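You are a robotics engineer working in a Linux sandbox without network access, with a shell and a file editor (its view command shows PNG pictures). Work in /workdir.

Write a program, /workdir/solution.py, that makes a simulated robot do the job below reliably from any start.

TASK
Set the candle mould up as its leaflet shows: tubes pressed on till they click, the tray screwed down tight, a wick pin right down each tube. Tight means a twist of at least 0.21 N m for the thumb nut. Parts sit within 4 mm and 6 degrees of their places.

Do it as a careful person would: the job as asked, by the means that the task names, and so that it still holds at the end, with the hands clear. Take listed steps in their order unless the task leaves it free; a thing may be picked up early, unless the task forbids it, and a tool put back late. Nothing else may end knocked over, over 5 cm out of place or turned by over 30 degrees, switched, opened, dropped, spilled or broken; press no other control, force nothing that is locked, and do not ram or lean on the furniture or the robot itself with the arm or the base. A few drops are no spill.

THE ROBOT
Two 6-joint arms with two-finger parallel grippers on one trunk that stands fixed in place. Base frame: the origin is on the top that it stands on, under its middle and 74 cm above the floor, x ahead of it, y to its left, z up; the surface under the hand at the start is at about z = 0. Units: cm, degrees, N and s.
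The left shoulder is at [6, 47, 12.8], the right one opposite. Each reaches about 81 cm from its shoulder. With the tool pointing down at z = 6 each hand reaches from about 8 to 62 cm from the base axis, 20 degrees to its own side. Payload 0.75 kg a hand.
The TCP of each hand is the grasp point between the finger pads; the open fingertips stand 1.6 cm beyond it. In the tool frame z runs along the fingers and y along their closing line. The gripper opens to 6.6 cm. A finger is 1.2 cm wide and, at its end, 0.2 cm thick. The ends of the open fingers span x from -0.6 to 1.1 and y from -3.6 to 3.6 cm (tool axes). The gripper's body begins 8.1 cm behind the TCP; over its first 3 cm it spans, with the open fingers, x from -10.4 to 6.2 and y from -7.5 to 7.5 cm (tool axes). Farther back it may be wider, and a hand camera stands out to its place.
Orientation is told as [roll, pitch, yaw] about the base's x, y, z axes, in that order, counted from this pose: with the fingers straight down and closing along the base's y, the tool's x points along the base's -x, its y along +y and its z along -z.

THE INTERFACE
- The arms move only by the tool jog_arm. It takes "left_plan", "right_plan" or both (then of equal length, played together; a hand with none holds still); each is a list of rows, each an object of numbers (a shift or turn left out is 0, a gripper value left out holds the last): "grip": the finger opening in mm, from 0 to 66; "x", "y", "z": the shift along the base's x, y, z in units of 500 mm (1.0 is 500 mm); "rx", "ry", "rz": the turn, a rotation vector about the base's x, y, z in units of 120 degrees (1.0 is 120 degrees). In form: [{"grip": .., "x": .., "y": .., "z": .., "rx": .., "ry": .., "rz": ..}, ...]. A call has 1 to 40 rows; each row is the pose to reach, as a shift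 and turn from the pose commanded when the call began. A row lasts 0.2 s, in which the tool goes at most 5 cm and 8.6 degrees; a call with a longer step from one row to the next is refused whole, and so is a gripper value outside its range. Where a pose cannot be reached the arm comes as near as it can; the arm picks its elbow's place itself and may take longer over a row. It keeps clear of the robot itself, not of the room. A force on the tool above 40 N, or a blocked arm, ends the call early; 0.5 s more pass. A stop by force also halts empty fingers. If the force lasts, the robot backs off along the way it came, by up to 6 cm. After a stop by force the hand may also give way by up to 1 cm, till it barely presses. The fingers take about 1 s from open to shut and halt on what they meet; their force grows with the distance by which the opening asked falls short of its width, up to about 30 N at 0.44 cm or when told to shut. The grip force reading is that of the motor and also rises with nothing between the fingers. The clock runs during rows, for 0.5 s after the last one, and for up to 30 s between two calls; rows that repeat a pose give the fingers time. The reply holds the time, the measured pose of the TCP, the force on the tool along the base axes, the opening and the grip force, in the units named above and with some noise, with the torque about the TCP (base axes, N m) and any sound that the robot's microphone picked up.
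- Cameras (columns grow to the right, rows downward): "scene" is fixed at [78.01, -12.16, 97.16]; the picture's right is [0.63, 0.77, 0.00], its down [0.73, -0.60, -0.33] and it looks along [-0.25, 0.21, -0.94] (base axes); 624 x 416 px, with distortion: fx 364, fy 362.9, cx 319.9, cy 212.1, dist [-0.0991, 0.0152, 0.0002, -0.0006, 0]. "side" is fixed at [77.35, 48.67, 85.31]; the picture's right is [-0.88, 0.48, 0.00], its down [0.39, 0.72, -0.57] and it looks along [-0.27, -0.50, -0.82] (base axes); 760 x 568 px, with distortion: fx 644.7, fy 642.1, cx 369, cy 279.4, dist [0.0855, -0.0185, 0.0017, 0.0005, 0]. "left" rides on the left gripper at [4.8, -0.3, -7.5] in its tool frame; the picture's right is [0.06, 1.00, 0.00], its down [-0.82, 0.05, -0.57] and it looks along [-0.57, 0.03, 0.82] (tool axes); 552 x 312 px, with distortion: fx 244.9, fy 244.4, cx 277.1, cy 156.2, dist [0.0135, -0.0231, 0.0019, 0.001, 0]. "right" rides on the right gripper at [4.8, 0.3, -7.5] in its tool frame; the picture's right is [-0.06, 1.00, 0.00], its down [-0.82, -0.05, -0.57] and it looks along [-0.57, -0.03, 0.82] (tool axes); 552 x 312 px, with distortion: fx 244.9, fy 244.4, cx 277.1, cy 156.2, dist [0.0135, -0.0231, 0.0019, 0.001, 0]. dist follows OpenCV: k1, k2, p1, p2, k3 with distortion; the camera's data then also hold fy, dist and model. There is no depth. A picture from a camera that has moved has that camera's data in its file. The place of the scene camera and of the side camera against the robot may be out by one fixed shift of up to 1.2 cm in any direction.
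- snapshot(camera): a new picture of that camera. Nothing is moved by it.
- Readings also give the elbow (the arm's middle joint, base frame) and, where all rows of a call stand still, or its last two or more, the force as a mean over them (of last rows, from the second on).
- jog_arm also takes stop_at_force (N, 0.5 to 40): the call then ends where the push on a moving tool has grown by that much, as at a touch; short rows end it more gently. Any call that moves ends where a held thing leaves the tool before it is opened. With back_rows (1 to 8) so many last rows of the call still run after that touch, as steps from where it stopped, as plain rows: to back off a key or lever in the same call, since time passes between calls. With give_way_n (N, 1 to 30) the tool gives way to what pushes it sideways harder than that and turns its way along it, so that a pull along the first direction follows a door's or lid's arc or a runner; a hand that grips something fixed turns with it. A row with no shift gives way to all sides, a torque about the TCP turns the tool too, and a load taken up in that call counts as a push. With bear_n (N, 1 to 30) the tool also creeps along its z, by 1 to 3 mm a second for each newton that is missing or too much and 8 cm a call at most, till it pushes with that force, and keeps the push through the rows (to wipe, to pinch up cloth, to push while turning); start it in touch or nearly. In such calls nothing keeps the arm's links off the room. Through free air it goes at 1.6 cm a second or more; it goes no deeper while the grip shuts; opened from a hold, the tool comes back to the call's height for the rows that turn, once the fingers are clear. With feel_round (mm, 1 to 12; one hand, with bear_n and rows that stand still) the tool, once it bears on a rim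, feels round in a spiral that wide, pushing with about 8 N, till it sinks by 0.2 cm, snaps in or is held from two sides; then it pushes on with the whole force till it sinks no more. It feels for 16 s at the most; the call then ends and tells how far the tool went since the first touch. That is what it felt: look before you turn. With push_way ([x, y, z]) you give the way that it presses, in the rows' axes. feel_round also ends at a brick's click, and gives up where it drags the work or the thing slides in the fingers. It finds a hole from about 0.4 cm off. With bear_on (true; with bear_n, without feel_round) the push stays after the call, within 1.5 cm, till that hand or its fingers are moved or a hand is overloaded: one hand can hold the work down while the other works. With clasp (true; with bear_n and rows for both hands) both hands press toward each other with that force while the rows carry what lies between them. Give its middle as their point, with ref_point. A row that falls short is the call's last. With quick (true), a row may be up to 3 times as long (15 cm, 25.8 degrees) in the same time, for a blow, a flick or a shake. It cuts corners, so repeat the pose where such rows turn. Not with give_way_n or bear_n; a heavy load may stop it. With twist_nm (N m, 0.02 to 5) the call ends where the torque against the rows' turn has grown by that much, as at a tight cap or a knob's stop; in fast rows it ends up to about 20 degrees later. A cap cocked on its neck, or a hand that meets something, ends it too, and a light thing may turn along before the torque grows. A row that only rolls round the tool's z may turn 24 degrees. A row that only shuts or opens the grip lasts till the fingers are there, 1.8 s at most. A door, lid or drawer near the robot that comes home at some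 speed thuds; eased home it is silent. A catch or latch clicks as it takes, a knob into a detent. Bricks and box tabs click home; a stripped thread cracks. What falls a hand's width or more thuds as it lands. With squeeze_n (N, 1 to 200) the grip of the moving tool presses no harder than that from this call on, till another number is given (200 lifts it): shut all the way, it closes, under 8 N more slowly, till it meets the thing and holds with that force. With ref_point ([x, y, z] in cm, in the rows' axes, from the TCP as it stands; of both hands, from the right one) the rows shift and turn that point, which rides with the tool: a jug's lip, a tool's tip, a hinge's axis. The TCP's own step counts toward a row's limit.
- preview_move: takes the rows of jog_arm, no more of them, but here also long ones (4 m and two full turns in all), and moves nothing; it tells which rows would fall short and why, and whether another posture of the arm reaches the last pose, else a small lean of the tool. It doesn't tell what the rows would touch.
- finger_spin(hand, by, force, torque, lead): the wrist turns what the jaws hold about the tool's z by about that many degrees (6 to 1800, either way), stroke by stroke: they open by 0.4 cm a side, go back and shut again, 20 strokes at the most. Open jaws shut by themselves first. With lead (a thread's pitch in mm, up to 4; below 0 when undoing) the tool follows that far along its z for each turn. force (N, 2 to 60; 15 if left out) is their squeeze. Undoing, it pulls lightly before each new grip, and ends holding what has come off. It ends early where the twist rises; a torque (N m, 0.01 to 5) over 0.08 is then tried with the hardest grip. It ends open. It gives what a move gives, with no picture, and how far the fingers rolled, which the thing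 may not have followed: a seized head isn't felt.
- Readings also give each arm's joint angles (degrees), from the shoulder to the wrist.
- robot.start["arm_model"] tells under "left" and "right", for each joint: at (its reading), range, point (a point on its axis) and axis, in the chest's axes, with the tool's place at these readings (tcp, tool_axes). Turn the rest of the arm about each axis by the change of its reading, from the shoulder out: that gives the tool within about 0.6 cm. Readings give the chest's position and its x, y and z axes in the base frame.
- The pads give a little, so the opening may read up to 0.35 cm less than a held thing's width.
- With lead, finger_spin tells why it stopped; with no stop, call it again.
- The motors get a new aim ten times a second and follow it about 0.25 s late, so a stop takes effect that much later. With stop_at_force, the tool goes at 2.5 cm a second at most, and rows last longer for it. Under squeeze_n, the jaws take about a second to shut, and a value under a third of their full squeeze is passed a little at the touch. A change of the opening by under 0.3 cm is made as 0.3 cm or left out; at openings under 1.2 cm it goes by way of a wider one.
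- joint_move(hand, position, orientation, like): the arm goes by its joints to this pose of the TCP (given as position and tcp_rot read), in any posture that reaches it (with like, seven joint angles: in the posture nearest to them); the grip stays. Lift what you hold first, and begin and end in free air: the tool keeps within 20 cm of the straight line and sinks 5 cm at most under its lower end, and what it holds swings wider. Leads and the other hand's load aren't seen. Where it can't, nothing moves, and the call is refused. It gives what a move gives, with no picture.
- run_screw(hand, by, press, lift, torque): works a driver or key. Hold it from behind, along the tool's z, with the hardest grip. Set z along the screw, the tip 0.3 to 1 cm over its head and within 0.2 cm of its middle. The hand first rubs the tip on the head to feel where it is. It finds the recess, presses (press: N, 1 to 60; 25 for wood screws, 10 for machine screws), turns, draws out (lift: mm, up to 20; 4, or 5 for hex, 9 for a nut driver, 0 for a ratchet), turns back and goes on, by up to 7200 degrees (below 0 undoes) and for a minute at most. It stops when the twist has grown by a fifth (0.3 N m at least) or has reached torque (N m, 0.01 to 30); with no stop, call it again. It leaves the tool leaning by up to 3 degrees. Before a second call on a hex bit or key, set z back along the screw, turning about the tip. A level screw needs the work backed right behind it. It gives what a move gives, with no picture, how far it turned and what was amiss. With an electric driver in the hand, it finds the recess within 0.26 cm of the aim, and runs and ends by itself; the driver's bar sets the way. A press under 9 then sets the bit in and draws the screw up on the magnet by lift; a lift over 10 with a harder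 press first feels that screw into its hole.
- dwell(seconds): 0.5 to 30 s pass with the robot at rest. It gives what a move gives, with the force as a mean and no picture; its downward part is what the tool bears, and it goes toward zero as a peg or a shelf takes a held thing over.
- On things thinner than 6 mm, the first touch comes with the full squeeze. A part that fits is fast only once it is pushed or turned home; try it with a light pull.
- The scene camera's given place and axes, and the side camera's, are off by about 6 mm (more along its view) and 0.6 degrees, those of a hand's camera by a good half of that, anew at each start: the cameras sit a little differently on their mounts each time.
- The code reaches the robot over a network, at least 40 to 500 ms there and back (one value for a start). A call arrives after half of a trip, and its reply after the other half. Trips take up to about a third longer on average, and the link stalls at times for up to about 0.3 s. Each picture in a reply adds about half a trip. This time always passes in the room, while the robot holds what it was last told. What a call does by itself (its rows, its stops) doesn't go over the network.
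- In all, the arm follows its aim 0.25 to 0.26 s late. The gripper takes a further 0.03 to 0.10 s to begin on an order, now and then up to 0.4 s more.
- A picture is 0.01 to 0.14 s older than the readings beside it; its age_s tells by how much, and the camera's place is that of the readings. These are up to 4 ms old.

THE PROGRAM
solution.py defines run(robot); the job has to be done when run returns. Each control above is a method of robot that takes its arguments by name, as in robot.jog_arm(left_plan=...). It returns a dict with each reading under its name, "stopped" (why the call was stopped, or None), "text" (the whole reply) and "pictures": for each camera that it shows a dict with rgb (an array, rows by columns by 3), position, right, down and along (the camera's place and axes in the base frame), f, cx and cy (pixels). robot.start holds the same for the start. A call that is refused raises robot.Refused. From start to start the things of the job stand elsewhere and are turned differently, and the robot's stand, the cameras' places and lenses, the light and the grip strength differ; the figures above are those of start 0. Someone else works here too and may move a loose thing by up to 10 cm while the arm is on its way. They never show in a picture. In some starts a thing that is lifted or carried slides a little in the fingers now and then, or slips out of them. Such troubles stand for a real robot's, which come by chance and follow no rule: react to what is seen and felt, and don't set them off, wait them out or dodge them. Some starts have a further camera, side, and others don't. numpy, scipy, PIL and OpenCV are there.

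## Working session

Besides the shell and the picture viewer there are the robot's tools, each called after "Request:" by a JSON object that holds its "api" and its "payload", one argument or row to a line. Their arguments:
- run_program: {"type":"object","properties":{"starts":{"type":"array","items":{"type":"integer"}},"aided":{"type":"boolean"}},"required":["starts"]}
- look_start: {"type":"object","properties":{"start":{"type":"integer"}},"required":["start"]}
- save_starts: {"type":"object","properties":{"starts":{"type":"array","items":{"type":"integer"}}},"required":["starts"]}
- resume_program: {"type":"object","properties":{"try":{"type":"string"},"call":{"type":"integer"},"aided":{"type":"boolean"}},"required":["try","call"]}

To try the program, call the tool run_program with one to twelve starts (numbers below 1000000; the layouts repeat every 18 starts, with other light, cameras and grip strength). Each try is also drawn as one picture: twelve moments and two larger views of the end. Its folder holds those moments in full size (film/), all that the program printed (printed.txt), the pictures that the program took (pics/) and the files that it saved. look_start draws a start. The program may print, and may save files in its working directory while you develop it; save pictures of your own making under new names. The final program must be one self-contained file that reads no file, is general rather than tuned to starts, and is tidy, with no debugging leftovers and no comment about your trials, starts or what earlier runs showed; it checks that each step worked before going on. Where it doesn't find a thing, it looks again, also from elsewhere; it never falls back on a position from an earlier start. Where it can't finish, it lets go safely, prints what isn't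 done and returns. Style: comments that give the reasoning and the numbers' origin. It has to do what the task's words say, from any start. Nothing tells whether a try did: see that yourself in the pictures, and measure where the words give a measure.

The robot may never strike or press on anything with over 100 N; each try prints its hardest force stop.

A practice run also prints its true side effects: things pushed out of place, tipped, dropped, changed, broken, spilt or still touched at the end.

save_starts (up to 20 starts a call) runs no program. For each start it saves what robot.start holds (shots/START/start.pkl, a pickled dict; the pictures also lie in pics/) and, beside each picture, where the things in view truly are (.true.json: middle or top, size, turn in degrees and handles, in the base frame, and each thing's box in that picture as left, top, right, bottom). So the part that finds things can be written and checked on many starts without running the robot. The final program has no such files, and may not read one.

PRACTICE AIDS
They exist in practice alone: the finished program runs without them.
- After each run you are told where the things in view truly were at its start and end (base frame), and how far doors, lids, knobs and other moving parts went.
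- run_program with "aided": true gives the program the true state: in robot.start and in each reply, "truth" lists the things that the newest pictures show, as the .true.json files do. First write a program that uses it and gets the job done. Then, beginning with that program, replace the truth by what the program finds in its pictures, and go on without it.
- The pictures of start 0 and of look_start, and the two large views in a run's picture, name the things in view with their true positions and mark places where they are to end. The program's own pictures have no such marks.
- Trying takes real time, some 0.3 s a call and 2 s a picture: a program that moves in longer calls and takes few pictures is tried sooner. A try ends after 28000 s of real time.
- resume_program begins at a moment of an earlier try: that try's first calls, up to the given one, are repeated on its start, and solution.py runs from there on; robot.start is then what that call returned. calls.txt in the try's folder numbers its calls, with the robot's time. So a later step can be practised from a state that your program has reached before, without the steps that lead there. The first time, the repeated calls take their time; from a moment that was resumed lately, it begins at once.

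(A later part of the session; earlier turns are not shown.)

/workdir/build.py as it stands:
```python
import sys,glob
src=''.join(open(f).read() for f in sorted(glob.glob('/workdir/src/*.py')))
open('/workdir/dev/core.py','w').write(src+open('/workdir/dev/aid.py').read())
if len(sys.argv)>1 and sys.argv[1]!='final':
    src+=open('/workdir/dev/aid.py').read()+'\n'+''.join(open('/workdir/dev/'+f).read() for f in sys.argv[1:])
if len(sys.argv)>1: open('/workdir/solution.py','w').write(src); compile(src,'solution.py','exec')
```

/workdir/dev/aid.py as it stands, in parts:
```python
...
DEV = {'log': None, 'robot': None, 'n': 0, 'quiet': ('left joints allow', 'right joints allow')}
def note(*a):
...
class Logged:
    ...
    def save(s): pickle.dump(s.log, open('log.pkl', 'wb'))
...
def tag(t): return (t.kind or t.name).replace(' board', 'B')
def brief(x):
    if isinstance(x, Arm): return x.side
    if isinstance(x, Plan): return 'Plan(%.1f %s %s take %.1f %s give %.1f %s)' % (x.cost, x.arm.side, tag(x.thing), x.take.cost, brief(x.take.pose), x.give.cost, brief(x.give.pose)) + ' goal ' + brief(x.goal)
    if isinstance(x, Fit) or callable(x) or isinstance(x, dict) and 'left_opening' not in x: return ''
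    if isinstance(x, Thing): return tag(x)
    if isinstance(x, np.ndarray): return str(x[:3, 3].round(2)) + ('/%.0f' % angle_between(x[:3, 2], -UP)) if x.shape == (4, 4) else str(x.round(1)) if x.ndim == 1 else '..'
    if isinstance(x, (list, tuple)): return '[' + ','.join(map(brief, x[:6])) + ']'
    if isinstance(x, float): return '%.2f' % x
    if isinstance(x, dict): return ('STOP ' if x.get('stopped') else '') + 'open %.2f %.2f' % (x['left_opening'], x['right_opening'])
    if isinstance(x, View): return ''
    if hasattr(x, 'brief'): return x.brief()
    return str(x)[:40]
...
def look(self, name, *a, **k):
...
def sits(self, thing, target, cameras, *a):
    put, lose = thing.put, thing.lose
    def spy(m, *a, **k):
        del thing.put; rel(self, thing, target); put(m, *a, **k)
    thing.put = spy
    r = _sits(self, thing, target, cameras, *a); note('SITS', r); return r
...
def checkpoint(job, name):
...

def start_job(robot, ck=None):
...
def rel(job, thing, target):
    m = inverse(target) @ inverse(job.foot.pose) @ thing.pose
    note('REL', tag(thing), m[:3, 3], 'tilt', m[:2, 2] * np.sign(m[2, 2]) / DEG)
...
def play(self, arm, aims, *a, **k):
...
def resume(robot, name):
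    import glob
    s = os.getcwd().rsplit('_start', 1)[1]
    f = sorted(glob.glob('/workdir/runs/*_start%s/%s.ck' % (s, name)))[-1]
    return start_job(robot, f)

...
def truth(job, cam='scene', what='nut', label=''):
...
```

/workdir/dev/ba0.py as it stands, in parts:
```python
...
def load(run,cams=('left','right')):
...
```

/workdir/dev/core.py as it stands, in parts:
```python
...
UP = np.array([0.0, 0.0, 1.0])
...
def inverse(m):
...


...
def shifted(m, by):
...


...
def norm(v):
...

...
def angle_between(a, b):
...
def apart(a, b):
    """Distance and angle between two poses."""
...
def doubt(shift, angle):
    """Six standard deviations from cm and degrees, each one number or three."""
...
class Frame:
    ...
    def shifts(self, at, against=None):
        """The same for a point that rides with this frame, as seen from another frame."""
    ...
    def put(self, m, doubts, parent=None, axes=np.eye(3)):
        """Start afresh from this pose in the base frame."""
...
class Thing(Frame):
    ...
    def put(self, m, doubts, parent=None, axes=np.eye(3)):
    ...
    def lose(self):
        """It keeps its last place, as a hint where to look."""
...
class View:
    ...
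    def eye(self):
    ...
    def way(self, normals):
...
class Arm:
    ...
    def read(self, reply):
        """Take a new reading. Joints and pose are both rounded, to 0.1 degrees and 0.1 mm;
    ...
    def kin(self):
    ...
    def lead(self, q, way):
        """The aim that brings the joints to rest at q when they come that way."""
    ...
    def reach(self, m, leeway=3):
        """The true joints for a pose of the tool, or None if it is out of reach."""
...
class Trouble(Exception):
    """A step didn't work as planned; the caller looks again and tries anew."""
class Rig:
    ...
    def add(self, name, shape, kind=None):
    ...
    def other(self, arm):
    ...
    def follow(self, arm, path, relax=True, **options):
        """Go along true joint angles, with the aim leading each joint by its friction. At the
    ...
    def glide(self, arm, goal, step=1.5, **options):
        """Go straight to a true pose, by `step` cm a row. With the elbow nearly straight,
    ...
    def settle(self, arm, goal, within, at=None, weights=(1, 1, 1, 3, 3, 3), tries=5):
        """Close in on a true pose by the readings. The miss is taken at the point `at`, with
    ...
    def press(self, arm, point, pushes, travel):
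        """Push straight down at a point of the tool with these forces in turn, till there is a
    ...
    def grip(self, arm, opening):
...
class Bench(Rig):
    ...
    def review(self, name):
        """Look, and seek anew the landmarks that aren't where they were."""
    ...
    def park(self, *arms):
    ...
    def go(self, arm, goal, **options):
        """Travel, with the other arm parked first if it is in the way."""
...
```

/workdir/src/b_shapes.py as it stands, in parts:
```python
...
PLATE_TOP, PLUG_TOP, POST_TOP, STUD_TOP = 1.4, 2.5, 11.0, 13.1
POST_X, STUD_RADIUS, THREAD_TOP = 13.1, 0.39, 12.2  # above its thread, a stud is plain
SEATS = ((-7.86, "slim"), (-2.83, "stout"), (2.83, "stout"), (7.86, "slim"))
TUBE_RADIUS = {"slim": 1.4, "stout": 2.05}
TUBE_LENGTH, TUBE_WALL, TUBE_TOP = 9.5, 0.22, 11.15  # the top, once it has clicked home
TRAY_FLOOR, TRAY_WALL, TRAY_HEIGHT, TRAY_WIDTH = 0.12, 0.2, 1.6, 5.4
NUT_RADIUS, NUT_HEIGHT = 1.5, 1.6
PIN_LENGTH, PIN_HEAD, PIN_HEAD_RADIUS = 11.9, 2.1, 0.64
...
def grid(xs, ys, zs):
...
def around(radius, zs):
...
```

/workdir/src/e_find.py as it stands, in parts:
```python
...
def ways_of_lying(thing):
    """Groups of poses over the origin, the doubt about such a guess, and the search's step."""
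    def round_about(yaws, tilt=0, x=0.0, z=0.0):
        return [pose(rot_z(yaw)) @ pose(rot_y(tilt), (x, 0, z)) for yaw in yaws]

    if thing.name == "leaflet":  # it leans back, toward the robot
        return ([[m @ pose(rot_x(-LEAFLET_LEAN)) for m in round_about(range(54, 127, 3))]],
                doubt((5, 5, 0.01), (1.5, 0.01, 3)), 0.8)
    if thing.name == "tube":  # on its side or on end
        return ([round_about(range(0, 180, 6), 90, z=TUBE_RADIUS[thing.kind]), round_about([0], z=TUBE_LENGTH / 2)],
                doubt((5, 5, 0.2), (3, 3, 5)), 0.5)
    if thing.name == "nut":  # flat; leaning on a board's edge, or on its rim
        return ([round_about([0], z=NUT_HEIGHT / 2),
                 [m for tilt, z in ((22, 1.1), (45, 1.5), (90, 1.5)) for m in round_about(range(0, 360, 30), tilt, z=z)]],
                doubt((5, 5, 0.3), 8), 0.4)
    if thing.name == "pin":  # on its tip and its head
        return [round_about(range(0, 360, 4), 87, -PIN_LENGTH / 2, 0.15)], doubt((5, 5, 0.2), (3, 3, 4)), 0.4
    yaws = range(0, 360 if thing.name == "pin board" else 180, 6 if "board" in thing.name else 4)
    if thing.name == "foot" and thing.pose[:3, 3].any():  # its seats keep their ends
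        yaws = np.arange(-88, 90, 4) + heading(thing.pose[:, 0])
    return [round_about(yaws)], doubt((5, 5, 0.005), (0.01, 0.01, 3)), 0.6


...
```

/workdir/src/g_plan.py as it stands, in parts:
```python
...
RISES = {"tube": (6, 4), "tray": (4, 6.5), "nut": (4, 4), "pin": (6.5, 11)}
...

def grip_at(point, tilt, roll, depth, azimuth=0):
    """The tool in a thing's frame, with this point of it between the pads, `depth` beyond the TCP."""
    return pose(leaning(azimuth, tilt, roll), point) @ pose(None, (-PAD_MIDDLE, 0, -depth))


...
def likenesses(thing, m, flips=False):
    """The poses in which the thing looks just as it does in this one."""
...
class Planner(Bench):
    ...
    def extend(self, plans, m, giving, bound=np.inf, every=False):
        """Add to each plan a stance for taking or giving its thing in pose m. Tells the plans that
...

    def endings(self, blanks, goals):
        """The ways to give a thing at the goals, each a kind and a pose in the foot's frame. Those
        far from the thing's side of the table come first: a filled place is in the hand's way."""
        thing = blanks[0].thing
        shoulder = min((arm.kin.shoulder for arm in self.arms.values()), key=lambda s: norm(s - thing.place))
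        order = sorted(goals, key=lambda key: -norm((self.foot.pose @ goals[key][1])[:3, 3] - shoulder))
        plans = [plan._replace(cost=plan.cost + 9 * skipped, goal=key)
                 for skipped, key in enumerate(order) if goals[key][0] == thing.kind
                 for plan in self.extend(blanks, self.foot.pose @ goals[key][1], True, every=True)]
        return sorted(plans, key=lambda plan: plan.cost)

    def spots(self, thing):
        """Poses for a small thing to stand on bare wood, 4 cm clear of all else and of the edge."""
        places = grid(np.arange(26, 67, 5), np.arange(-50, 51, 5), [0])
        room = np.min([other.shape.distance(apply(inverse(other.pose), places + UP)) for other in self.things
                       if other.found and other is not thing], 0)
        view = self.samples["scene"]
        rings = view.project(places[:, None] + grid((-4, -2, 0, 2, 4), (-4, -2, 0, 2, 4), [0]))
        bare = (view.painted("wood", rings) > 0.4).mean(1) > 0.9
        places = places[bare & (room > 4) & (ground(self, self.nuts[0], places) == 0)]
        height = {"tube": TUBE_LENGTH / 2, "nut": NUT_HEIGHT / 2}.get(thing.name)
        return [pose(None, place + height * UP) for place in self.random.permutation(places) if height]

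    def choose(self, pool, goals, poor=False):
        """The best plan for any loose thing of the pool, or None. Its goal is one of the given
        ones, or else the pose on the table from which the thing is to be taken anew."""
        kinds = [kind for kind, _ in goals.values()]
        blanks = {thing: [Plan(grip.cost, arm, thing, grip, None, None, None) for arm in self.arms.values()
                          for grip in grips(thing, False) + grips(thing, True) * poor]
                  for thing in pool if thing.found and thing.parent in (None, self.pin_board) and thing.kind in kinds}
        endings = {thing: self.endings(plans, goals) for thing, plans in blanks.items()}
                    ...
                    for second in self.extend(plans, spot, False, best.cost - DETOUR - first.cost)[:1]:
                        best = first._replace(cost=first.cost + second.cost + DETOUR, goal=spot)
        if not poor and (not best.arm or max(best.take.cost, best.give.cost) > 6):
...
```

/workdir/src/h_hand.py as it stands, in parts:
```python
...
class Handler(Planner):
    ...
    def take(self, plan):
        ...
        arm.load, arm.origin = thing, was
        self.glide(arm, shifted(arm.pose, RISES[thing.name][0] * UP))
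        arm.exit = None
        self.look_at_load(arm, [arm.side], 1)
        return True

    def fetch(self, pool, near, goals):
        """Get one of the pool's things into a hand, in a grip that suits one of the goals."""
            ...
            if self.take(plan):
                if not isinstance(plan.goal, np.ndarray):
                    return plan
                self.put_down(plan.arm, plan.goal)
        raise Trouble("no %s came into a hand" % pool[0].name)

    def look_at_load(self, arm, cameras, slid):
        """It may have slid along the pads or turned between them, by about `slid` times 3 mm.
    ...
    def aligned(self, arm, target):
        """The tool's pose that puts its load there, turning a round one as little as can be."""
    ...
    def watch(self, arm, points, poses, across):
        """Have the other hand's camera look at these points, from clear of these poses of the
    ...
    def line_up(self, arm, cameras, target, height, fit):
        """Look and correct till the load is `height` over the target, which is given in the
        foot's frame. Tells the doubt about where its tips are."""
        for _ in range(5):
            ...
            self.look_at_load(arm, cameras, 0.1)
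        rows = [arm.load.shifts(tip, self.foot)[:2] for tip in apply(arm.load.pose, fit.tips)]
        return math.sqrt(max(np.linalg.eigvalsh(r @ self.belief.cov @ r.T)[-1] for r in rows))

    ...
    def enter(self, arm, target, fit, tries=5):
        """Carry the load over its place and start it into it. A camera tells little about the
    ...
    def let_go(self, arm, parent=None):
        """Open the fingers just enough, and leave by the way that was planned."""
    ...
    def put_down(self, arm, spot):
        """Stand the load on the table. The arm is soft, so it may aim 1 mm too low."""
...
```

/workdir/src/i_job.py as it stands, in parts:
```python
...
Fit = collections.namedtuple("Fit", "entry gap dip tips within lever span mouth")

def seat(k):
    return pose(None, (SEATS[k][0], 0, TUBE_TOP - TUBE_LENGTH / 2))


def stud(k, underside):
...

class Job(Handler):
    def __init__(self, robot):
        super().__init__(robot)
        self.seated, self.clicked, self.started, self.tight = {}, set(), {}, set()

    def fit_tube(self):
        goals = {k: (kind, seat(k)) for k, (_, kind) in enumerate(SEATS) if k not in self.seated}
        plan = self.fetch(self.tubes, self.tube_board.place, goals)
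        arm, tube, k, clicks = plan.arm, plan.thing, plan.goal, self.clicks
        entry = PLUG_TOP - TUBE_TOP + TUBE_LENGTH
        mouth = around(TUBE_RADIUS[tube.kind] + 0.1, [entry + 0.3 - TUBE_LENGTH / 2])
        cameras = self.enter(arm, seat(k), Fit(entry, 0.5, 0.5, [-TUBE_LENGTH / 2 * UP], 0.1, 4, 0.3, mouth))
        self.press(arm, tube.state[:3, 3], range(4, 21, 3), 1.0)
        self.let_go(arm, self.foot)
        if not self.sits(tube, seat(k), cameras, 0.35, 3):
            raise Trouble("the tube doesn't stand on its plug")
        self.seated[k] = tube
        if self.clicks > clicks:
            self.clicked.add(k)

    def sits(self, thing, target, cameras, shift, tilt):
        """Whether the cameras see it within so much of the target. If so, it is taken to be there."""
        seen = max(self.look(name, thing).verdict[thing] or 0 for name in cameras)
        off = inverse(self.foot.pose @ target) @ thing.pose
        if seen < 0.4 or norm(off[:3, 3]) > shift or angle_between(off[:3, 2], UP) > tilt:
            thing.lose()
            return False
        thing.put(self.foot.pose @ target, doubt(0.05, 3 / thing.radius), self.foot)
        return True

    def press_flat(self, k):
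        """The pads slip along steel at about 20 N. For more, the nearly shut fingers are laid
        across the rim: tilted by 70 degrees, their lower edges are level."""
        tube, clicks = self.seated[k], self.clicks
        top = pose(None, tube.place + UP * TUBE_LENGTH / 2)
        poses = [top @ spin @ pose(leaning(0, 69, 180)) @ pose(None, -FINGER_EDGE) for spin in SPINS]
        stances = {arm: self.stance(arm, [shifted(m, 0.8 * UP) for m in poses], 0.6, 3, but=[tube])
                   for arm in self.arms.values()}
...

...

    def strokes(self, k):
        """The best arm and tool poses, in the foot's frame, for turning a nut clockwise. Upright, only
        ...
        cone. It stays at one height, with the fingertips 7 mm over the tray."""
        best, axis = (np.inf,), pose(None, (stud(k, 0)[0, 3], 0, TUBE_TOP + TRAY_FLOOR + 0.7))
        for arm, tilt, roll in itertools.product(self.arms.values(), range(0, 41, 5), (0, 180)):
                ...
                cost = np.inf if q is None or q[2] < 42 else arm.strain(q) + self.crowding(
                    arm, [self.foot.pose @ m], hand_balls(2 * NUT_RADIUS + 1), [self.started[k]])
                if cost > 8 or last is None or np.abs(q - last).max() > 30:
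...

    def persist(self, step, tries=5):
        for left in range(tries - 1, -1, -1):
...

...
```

```bash
cd /workdir && grep CHECK runs/034_start14/notes.txt && python3 - <<'E'
import re
p='/workdir/src/b_shapes.py'; s=open(p).read()
s=s.replace('POST_X, STUD_RADIUS, THREAD_TOP = 13.1, 0.39, 12.2  # above its thread, a stud is plain','POST_X, STUD_RADIUS = 13.1, 0.39\nTHREAD_TOP, THREAD_END, PITCH = 12.2, 11.4, 0.125  # for a nut\'s underside; above, the stud is plain')
open(p,'w').write(s)

p='/workdir/src/g_plan.py'; s=open(p).read()
s=s.replace('''def grip_at(''','''class Place:
    """Where a thing is to go: a pose in the frame of a base, or else on the table."""

    def __init__(self, base, at, kind=None):
        self.base, self.at, self.kind = base, np.array(at, float), kind
        self.thing, self.fast = None, False  # what is in it, and whether that is clicked or tight

    @property
    def pose(self):
        return (self.base.pose if self.base else np.eye(4)) @ pose(None, self.at)


def grip_at(''',1)
a=s.index('    def endings('); b=s.index('    def spots(')
s=s[:a]+'''    def endings(self, blanks, goals):
        """The ways to give a thing at the goals. Those far from the thing's side of the table
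        come first: a filled place is in the hand's way."""
        thing = blanks[0].thing
        shoulder = min((arm.kin.shoulder for arm in self.arms.values()), key=lambda s: norm(s - thing.place))
        order = sorted(goals, key=lambda goal: -norm(goal.pose[:3, 3] - shoulder))
        plans = [plan._replace(cost=plan.cost + 9 * skipped * (thing.name != "nut"), goal=goal)
                 for skipped, goal in enumerate(order) if goal.kind == thing.kind
                 for plan in self.extend(blanks, goal.pose, True, every=True)]
        return sorted(plans, key=lambda plan: plan.cost)

'''+s[b:]
s=s.replace('''ones, or else the pose on the table from which the thing is to be taken anew."""
        kinds = [kind for kind, _ in goals.values()]''','''ones, or else a place on the table from which the thing is to be taken anew."""
        kinds = [goal.kind for goal in goals]''').replace('goal=spot)','goal=Place(None, spot[:3, 3]))')
open(p,'w').write(s)

p='/workdir/src/h_hand.py'; s=open(p).read()
s=s.replace('''                if not isinstance(plan.goal, np.ndarray):
                    return plan
                self.put_down(plan.arm, plan.goal)''','''                if plan.goal.base:
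                    return plan
                self.put_down(plan.arm, plan.goal.pose)''')
s=s.replace('self.foot.pose @ target','target.pose').replace('''over the target, which is given in the
        foot's frame. Tells the doubt about where its tips are."""''','''over the target. Tells the doubt about where
        its tips are."""''').replace('arm.load.shifts(tip, self.foot)','arm.load.shifts(tip, target.base)')
s=s.replace('''        self.glide(arm, shifted(arm.pose, RISES[thing.name][0] * UP))
        arm.exit = None''','''        self.glide(arm, shifted(arm.pose, RISES[thing.name][0] * UP), step=0.8)  # off a peg, out of a hole
        arm.exit = None''')
open(p,'w').write(s)

p='/workdir/src/i_job.py'; s=open(p).read()
a=s.index('def seat(k)'); b=s.index('    def press_flat(')
s=s[:a]+'''class Job(Handler):
    def __init__(self, robot):
        super().__init__(robot)
        self.make_places()

    def make_places(self):
        self.seats = [Place(self.foot, (x, 0, TUBE_TOP - TUBE_LENGTH / 2), kind) for x, kind in SEATS]
        self.deck = Place(self.foot, TUBE_TOP * UP)
        self.studs = [Place(self.foot, (x, 0, THREAD_TOP + NUT_HEIGHT / 2)) for x in (-POST_X, POST_X)]
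        self.holes = [Place(self.tray, (x, 0, TRAY_FLOOR + PIN_HEAD - PIN_LENGTH)) for x, _ in SEATS]

    def sits(self, thing, target, cameras, shift, tilt):
        """Whether the cameras see it within so much of the target. If so, it is taken to be there."""
        seen = max(self.look(name, thing).verdict[thing] or 0 for name in cameras)
        off = inverse(target.pose) @ thing.pose
        turned = min(apart(np.eye(4), m)[1] for m in likenesses(thing, off)) if thing is self.tray else 0
        if seen < 0.4 or norm(off[:3, 3]) > shift or max(turned, angle_between(off[:3, 2], UP)) > tilt:
            thing.lose()
            target.thing, target.fast = None, False
            return False
        thing.put(target.pose, doubt(0.05, 3 / thing.radius), target.base)
        target.thing = thing
        return True

    def fit_tube(self):
        plan = self.fetch(self.tubes, self.tube_board.place, [seat for seat in self.seats if not seat.thing])
        arm, tube, seat, clicks = plan.arm, plan.thing, plan.goal, self.clicks
        entry = PLUG_TOP - TUBE_TOP + TUBE_LENGTH
        mouth = around(TUBE_RADIUS[tube.kind] + 0.1, [entry + 0.3 - TUBE_LENGTH / 2])
        cameras = self.enter(arm, seat, Fit(entry, 0.5, 0.5, [-TUBE_LENGTH / 2 * UP], 0.1, 4, 0.3, mouth))
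        self.press(arm, tube.state[:3, 3], range(4, 21, 3), 1.0)
        self.let_go(arm, self.foot)
        if not self.sits(tube, seat, cameras, 0.35, 3):
            raise Trouble("the tube doesn't stand on its plug")
        seat.fast = self.clicks > clicks

'''+s[b:]
s=s.replace('def press_flat(self, k):','def press_flat(self, seat):').replace('tube, clicks = self.seated[k], self.clicks','tube, clicks = seat.thing, self.clicks')
a=s.index('        self.clicked.add(k)'); b=s.index('    def strokes(')
s=s[:a]+'''        seat.fast = True

    def fit_tubes(self):
        while not all(seat.fast for seat in self.seats):
            loose = [seat for seat in self.seats if seat.thing and not seat.fast]
            self.persist(lambda: self.press_flat(loose[0]) if loose else self.fit_tube())

    def fit_tray(self):
        arm, entry = self.fetch([self.tray], self.tray.place, [self.deck]).arm, STUD_TOP - TUBE_TOP
        holes = grid((-POST_X, POST_X), [0], [0])
        mouth = np.vstack([around(0.6, [entry]) + hole for hole in holes])
        cameras = self.enter(arm, self.deck, Fit(entry, 0.4, 0.7, holes, 0.07, 4, POST_X, mouth))
        self.glide(arm, self.aligned(arm, self.deck.pose), step=0.4)
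        self.let_go(arm, self.foot)
        if not self.sits(self.tray, self.deck, cameras, 0.35, 2):
            raise Trouble("the tray doesn't lie on the tubes")

    def fit_nut(self):
        plan = self.fetch(self.nuts, self.pin_board.place, [stud for stud in self.studs if not stud.thing])
        entry, tip = STUD_TOP - THREAD_TOP, -NUT_HEIGHT / 2 * UP
        fit = Fit(entry, 0.3, 0.7, [tip], 0.06, 1, 0.1, tip + around(0.6, (0.4, entry)))
        cameras = self.enter(plan.arm, plan.goal, fit)
        self.let_go(plan.arm, self.foot)
        if not self.sits(plan.thing, plan.goal, cameras, 0.4, 8):
            raise Trouble("the nut isn't on its stud")

'''+s[b:]
s=s.replace('def strokes(self, k):','def strokes(self, stud):').replace('pose(None, (stud(k, 0)[0, 3], 0, TUBE_TOP + TRAY_FLOOR + 0.7))','pose(None, (stud.at[0], 0, THREAD_END + 0.6))').replace('[self.started[k]]','[stud.thing]')
s=s.replace('''    def persist(self''','''    def screw(self, stud):
        """Stroke by stroke down the thread. The twist that is read while the nut runs free is the
        wrist's friction; what comes on top of that is the nut's."""
        (arm, poses), nut, opening = self.strokes(stud), stud.thing, 2 * NUT_RADIUS + 1

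        def at(k, height=0.0):
            return shifted(self.foot.pose @ poses[k], height * UP)

        def joints(steps, lead=0):
            path = [arm.reach(at(k, -lead * k / 36), -4) for k in steps]
            if any(q is None for q in path):
                raise Trouble("the nut is out of reach")
            return path

        self.park(self.other(arm))
        self.go(arm, arm.reach(at(0, 3.5), -4), grip=opening)
        self.review(arm.side)
        arm.exit, arm.width = UP, 2 * NUT_RADIUS
        self.glide(arm, at(0, 2))
        self.settle(arm, at(0, 2), 0.15)
        self.glide(arm, at(0), step=0.7)
        steps, free, twists_read = range(1, len(poses)), [], []
        for _ in range(0, 400, len(steps)):  # 11 turns, where 6.4 should do
            self.look(arm.side)
            self.settle(arm, at(0), 0.15, weights=(1, 1, 0.6, 3, 3, 0.3), tries=2)
            self.grip(arm, 0)
            if abs(arm.opening - arm.width) > 0.4:
                raise Trouble("the fingers closed to %.1f cm on the nut" % arm.opening)
            for part in ([k] for k in steps) if twists_read else [steps]:
                self.follow(arm, joints(part, PITCH), relax=False)
                note('F twist', arm.torque, arm.force)
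                if twists_read or len(free) > 2 and arm.torque[2] - np.median(free) > 0.08:
                    twists_read.append(arm.torque[2] - np.median(free))
                else:
                    free.append(arm.torque[2])
            self.play(arm, [arm.lead(arm.q, 0)], grip=opening)
            if len(twists_read) > 8:
                break
            self.follow(arm, joints(range(len(poses) - 2, -1, -1)))
        self.let_go(arm)
        stud.at[2] = THREAD_END + NUT_HEIGHT / 2
        nut.put(stud.pose, doubt((0.05, 0.05, 0.5), 1), self.foot)
        cameras = self.watch(arm, stud.pose[:3, 3] + around(NUT_RADIUS, (-0.7, 0.7)), [], arm.side)
        note('F twists', twists_read, self.sits(nut, stud, cameras, 0.25, 5))
        stud.fast = True

    def fit_pin(self):
        plan = self.fetch(self.pins, self.pin_board.place, [hole for hole in self.holes if not hole.thing])
        arm, hole, entry = plan.arm, plan.goal, PIN_LENGTH - PIN_HEAD
        cameras = self.enter(arm, hole, Fit(entry, 0.25, 0.9, [np.zeros(3)], 0.035, 1.5, 0.1, around(0.3, (entry, entry + 2))), 8)
        for height in (5, 2, 0):
            self.glide(arm, shifted(self.aligned(arm, hole.pose), height * UP), step=0.5)
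            self.look_at_load(arm, cameras, 0.4); self.height(arm.load, hole, Fit(entry, 0.25, 0.9, [np.zeros(3)], 0.035, 1.5, 0.1, 0)); truth(self, cameras[0], 'pin')
        self.let_go(arm, self.tray)
        if not self.sits(plan.thing, hole, cameras, 0.4, 4):
            raise Trouble("the pin isn't right down")

    def persist(self''')
open(p,'w').write(s)

p='/workdir/dev/aid.py'; s=open(p).read()
s=s.replace('inverse(self.foot.pose @ target)','inverse(target.pose)').replace('m = inverse(target) @ inverse(job.foot.pose) @ thing.pose','m = inverse(target.pose) @ thing.pose')
s=s.replace('''    if isinstance(x, Thing): return tag(x)''','''    if isinstance(x, Thing): return tag(x)
    if isinstance(x, Place): return '@' + str(x.at.round(1))''')
s=s.replace('''    return start_job(robot, f)''','''    robot, job = start_job(robot, f)
    if not hasattr(job, 'seats'):
        job.make_places()
        for k, t in job.seated.items(): job.seats[k].thing, job.seats[k].fast = t, True
        if job.tray.parent is job.foot: job.deck.thing = job.tray
        for k, t in getattr(job, 'started', {}).items(): job.studs[k].thing = t
    return robot, job''')
s=s.replace('''    put, lose = thing.put, thing.lose
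''','''    put = thing.put
''')
open(p,'w').write(s)
E
cat > dev/q11.py <<'E'
def run(robot):
    robot, job = resume(robot, 'tight')
    try:
        job.studs[0].at[2] = 12.2; job.studs[0].thing.put(job.studs[0].pose, doubt(.05, 1), job.foot)
        arm = job.arms['right']; arm.exit = UP; job.let_go(arm)
        for i in range(4): job.persist(job.fit_pin, 2); truth(job, what='pin'); checkpoint(job, 'pin%d' % i)
    except Exception: traceback.print_exc()
    finally: robot.save()
E
python3 build.py q11.py
```

```text
 426 CHECKPOINT around time 776 real 14
 691 CHECKPOINT tight time 1424 real 1093
```

Request:
{"api": "resume_program", "payload": {
  "try": "034_start14",
  "call": 691,
  "aided": true
}}

```text
start 14: the program ran to its end; ended at 1433 s after 6 calls; force stops 0; side effects: none; picture: runs/035_start14/film.png
truly, at the start (base frame, cm): candle mould foot middle [44.4, 6.8, 6.6], turned -91.0 degrees; pouring tray middle [62.6, 6.7, 0.8], turned -106.0 degrees; wick pin middle [46.6, 26.1, 6.9], turned 88.0 degrees; wick pin middle [46.8, 30.5, 6.9], turned 88.0 degrees; wick pin middle [46.9, 34.9, 6.9], turned 88.0 degrees; wick pin middle [47.1, 39.3, 6.9], turned 88.0 degrees; slim mould tube middle [70.7, -37.0, 1.4], turned -44.0 degrees; stout mould tube middle [59.7, -5.0, 2.4], turned -102.0 degrees; stout mould tube middle [35.0, -28.0, 2.1], turned 4.0 degrees; slim mould tube middle [45.1, -18.2, 2.3], turned -123.0 degrees; thumb nut middle [50.9, 26.3, 1.7], turned 149.0 degrees; thumb nut middle [55.7, 40.5, 1.7], turned 118.0 degrees; candle mould leaflet middle [22.7, 0.3, 13.3], turned 106.0 degrees; wick pin board middle [51.4, 32.5, 2.7], turned 88.0 degrees; tube board middle [53.9, -21.0, 1.3],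 turned 85.0 degrees
truly, at the end (base frame, cm): 
Traceback (most recent call last):
  File "solution.py", line 2295, in run
    for i in range(4): job.persist(job.fit_pin, 2); truth(job, what='pin'); checkpoint(job, 'pin%d' % i)
                       ~~~~~~~~~~~^^^^^^^^^^^^^^^^
  File "solution.py", line 2076, in persist
    return step()
  File "solution.py", line 2063, in fit_pin
    plan = self.fetch(self.pins, self.pin_board.place, [hole for hole in self.holes if not hole.thing])
  File "solution.py", line 1782, in fetch
    plan = plan and self.choose(pool, goals) or self.hunt(pool, near, lambda: self.choose(pool, goals))
                                                ~~~~~~~~~^^^^^^^^^^^^^^^^^^^^^^^^^^^^^^^^^^^^^^^^^^^^^^
  File "solution.py", line 2179, in g
    t = time.time(); r = f(self, *a, **k)
                         ~^^^^^^^^^^^^^^^
  File "solution.py", line 1521, in hunt
    find(self, [view] + wide, [thing for thing in pool if not thing.found], square(spot, 18), 0.33)
    ~~~~^^^^^^^^^^^^^^^^^^^^^^^^^^^^^^^^^^^^^^^^^^^^^^^^^^^^^^^^^^^^^^^^^^^^^^^^^^^^^^^^^^^^^^^^^^^
  File "solution.py", line 2194, in find
    if DEV['robot'] and wanted[0].name in ('tube', 'nut', 'pin'): dump(rig, 'find%04d.pk' % DEV['robot'].count, (views, wanted, region, least), views)
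                        ~~~~~~^^^
IndexError: list index out of range
```

```bash
cd /workdir && sed -n 520,534p runs/034_start14/calls.txt | tr '\n' ';'; python3 - <<'E'
p='/workdir/src/e_find.py'; s=open(p).read()
s=s.replace('''    if thing.name == "pin":  # on its tip and its head
        return [round_about(range(0, 360, 4), 87, -PIN_LENGTH / 2, 0.15)], doubt((5, 5, 0.2), (3, 3, 4)), 0.4''','''    if thing.name == "pin":  # on its tip and its head, or still in its block
        return ([round_about(range(0, 360, 4), 87, -PIN_LENGTH / 2, 0.15), round_about([0])],
                doubt((5, 5, 0.2), (3, 3, 4)), 0.4)''')
open(p,'w').write(s)
p='/workdir/dev/aid.py'; s=open(p).read()
s=s.replace("if DEV['robot'] and wanted[0].name in","if DEV['robot'] and wanted and wanted[0].name in")
open(p,'w').write(s)
E
python3 build.py q11.py
```

```text
520 1018.7 s jog_arm;521 1018.8 s snapshot;522 1019.7 s jog_arm;523 1019.8 s snapshot;524 1026.5 s jog_arm;525 1026.7 s snapshot;526 1028.2 s jog_arm;527 1029.3 s jog_arm;528 1039.3 s jog_arm;529 1039.4 s snapshot;530 1040.8 s jog_arm;531 1041.0 s snapshot;532 1047.7 s jog_arm;533 1047.8 s snapshot;534 1049.4 s jog_arm;
```

Request:
{"api": "resume_program", "payload": {
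  "try": "034_start14",
  "call": 691,
  "aided": true
}}

```text
start 14: the program ran to its end; ended at 1624 s after 142 calls; force stops 0; side effects: none; picture: runs/036_start14/film.png
truly, at the start (base frame, cm): candle mould foot middle [44.4, 6.8, 6.6], turned -91.0 degrees; pouring tray middle [62.6, 6.7, 0.8], turned -106.0 degrees; wick pin middle [46.6, 26.1, 6.9], turned 88.0 degrees; wick pin middle [46.8, 30.5, 6.9], turned 88.0 degrees; wick pin middle [46.9, 34.9, 6.9], turned 88.0 degrees; wick pin middle [47.1, 39.3, 6.9], turned 88.0 degrees; slim mould tube middle [70.7, -37.0, 1.4], turned -44.0 degrees; stout mould tube middle [59.7, -5.0, 2.4], turned -102.0 degrees; stout mould tube middle [35.0, -28.0, 2.1], turned 4.0 degrees; slim mould tube middle [45.1, -18.2, 2.3], turned -123.0 degrees; thumb nut middle [50.9, 26.3, 1.7], turned 149.0 degrees; thumb nut middle [55.7, 40.5, 1.7], turned 118.0 degrees; candle mould leaflet middle [22.7, 0.3, 13.3], turned 106.0 degrees; wick pin board middle [51.4, 32.5, 2.7], turned 88.0 degrees; tube board middle [53.9, -21.0, 1.3], turned 85.0 degrees
truly, at the end (base frame, cm): candle mould foot middle [44.4, 6.8, 6.6], turned -91.0 degrees; pouring tray middle [44.4, 6.9, 11.9], turned -91.0 degrees; wick pin middle [44.2, -0.9, 7.7], turned -16.0 degrees; wick pin middle [63.7, 34.4, 1.0], turned -94.0 degrees; wick pin middle [47.0, 35.0, 6.9], turned 155.0 degrees; wick pin middle [47.2, 39.3, 6.9], turned 88.0 degrees; slim mould tube middle [44.5, 14.6, 6.4], turned -6.0 degrees; stout mould tube middle [44.4, 9.6, 6.4], turned 114.0 degrees; stout mould tube middle [44.3, 4.0, 6.4], turned 179.0 degrees; slim mould tube middle [44.3, -1.0, 6.4], turned 44.0 degrees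; thumb nut middle [44.2, -6.2, 12.2], turned -180.0 degrees; thumb nut middle [55.7, 40.5, 1.7], turned 118.0 degrees; candle mould leaflet middle [22.7, 0.4, 13.3], turned 106.0 degrees; wick pin board middle [51.3, 32.5, 2.7], turned 88.0 degrees; tube board middle [53.9, -21.0, 1.3], turned 85.0 degrees
Trouble: the pin isn't in the fingers as it should be
Trouble: the pin isn't in the fingers as it should be
Trouble: the pin isn't in the fingers as it should be
Trouble: the pin isn't in the fingers as it should be
Trouble: the pin isn't in the fingers as it should be
Trouble: the pin isn't in the fingers as it should be
Traceback (most recent call last):
  File "solution.py", line 2296, in run
    for i in range(4): job.persist(job.fit_pin, 2); truth(job, what='pin'); checkpoint(job, 'pin%d' % i)
                       ~~~~~~~~~~~^^^^^^^^^^^^^^^^
  File "solution.py", line 2077, in persist
    return step()
  File "solution.py", line 2064, in fit_pin
    plan = self.fetch(self.pins, self.pin_board.place, [hole for hole in self.holes if not hole.thing])
  File "solution.py", line 1785, in fetch
    if self.take(plan):
       ~~~~~~~~~^^^^^^
  File "solution.py", line 2180, in g
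    t = time.time(); r = f(self, *a, **k)
                         ~^^^^^^^^^^^^^^^
  File "solution.py", line 1776, in take
    self.look_at_load(arm, [arm.side], 1)
    ~~~~~~~~~~~~~~~~~^^^^^^^^^^^^^^^^^^^^
  File "solution.py", line 2280, in lal
    try: _lal(self, arm, cameras, slid)
         ~~~~^^^^^^^^^^^^^^^^^^^^^^^^^^
  File "solution.py", line 1801, in look_at_load
    raise Trouble("the %s isn't in the fingers as it should be" % thing.name)
core.Trouble: the pin isn't in the fingers as it should be
```

```bash
cd /workdir; ls; wc -l src/*.py dev/aid.py dev/q11.py; cat build.py; ls runs | tail -8
```

```text
build.py
dev
kin0.py
pics
runs
shots
solution.py
src
start0
view
   174 src/a_geom.py
   248 src/b_shapes.py
   447 src/c_vision.py
   419 src/d_arm.py
   137 src/e_find.py
   125 src/f_bench.py
   163 src/g_plan.py
   180 src/h_hand.py
   216 src/i_job.py
   180 dev/aid.py
     8 dev/q11.py
  2297 total
import sys,glob
src=''.join(open(f).read() for f in sorted(glob.glob('/workdir/src/*.py')))
open('/workdir/dev/core.py','w').write(src+open('/workdir/dev/aid.py').read())
if len(sys.argv)>1 and sys.argv[1]!='final':
    src+=open('/workdir/dev/aid.py').read()+'\n'+''.join(open('/workdir/dev/'+f).read() for f in sys.argv[1:])
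if len(sys.argv)>1: open('/workdir/solution.py','w').write(src); compile(src,'solution.py','exec')
029_start14
030_start14
031_start14
032_start14
033_start14
034_start14
035_start14
036_start14
```

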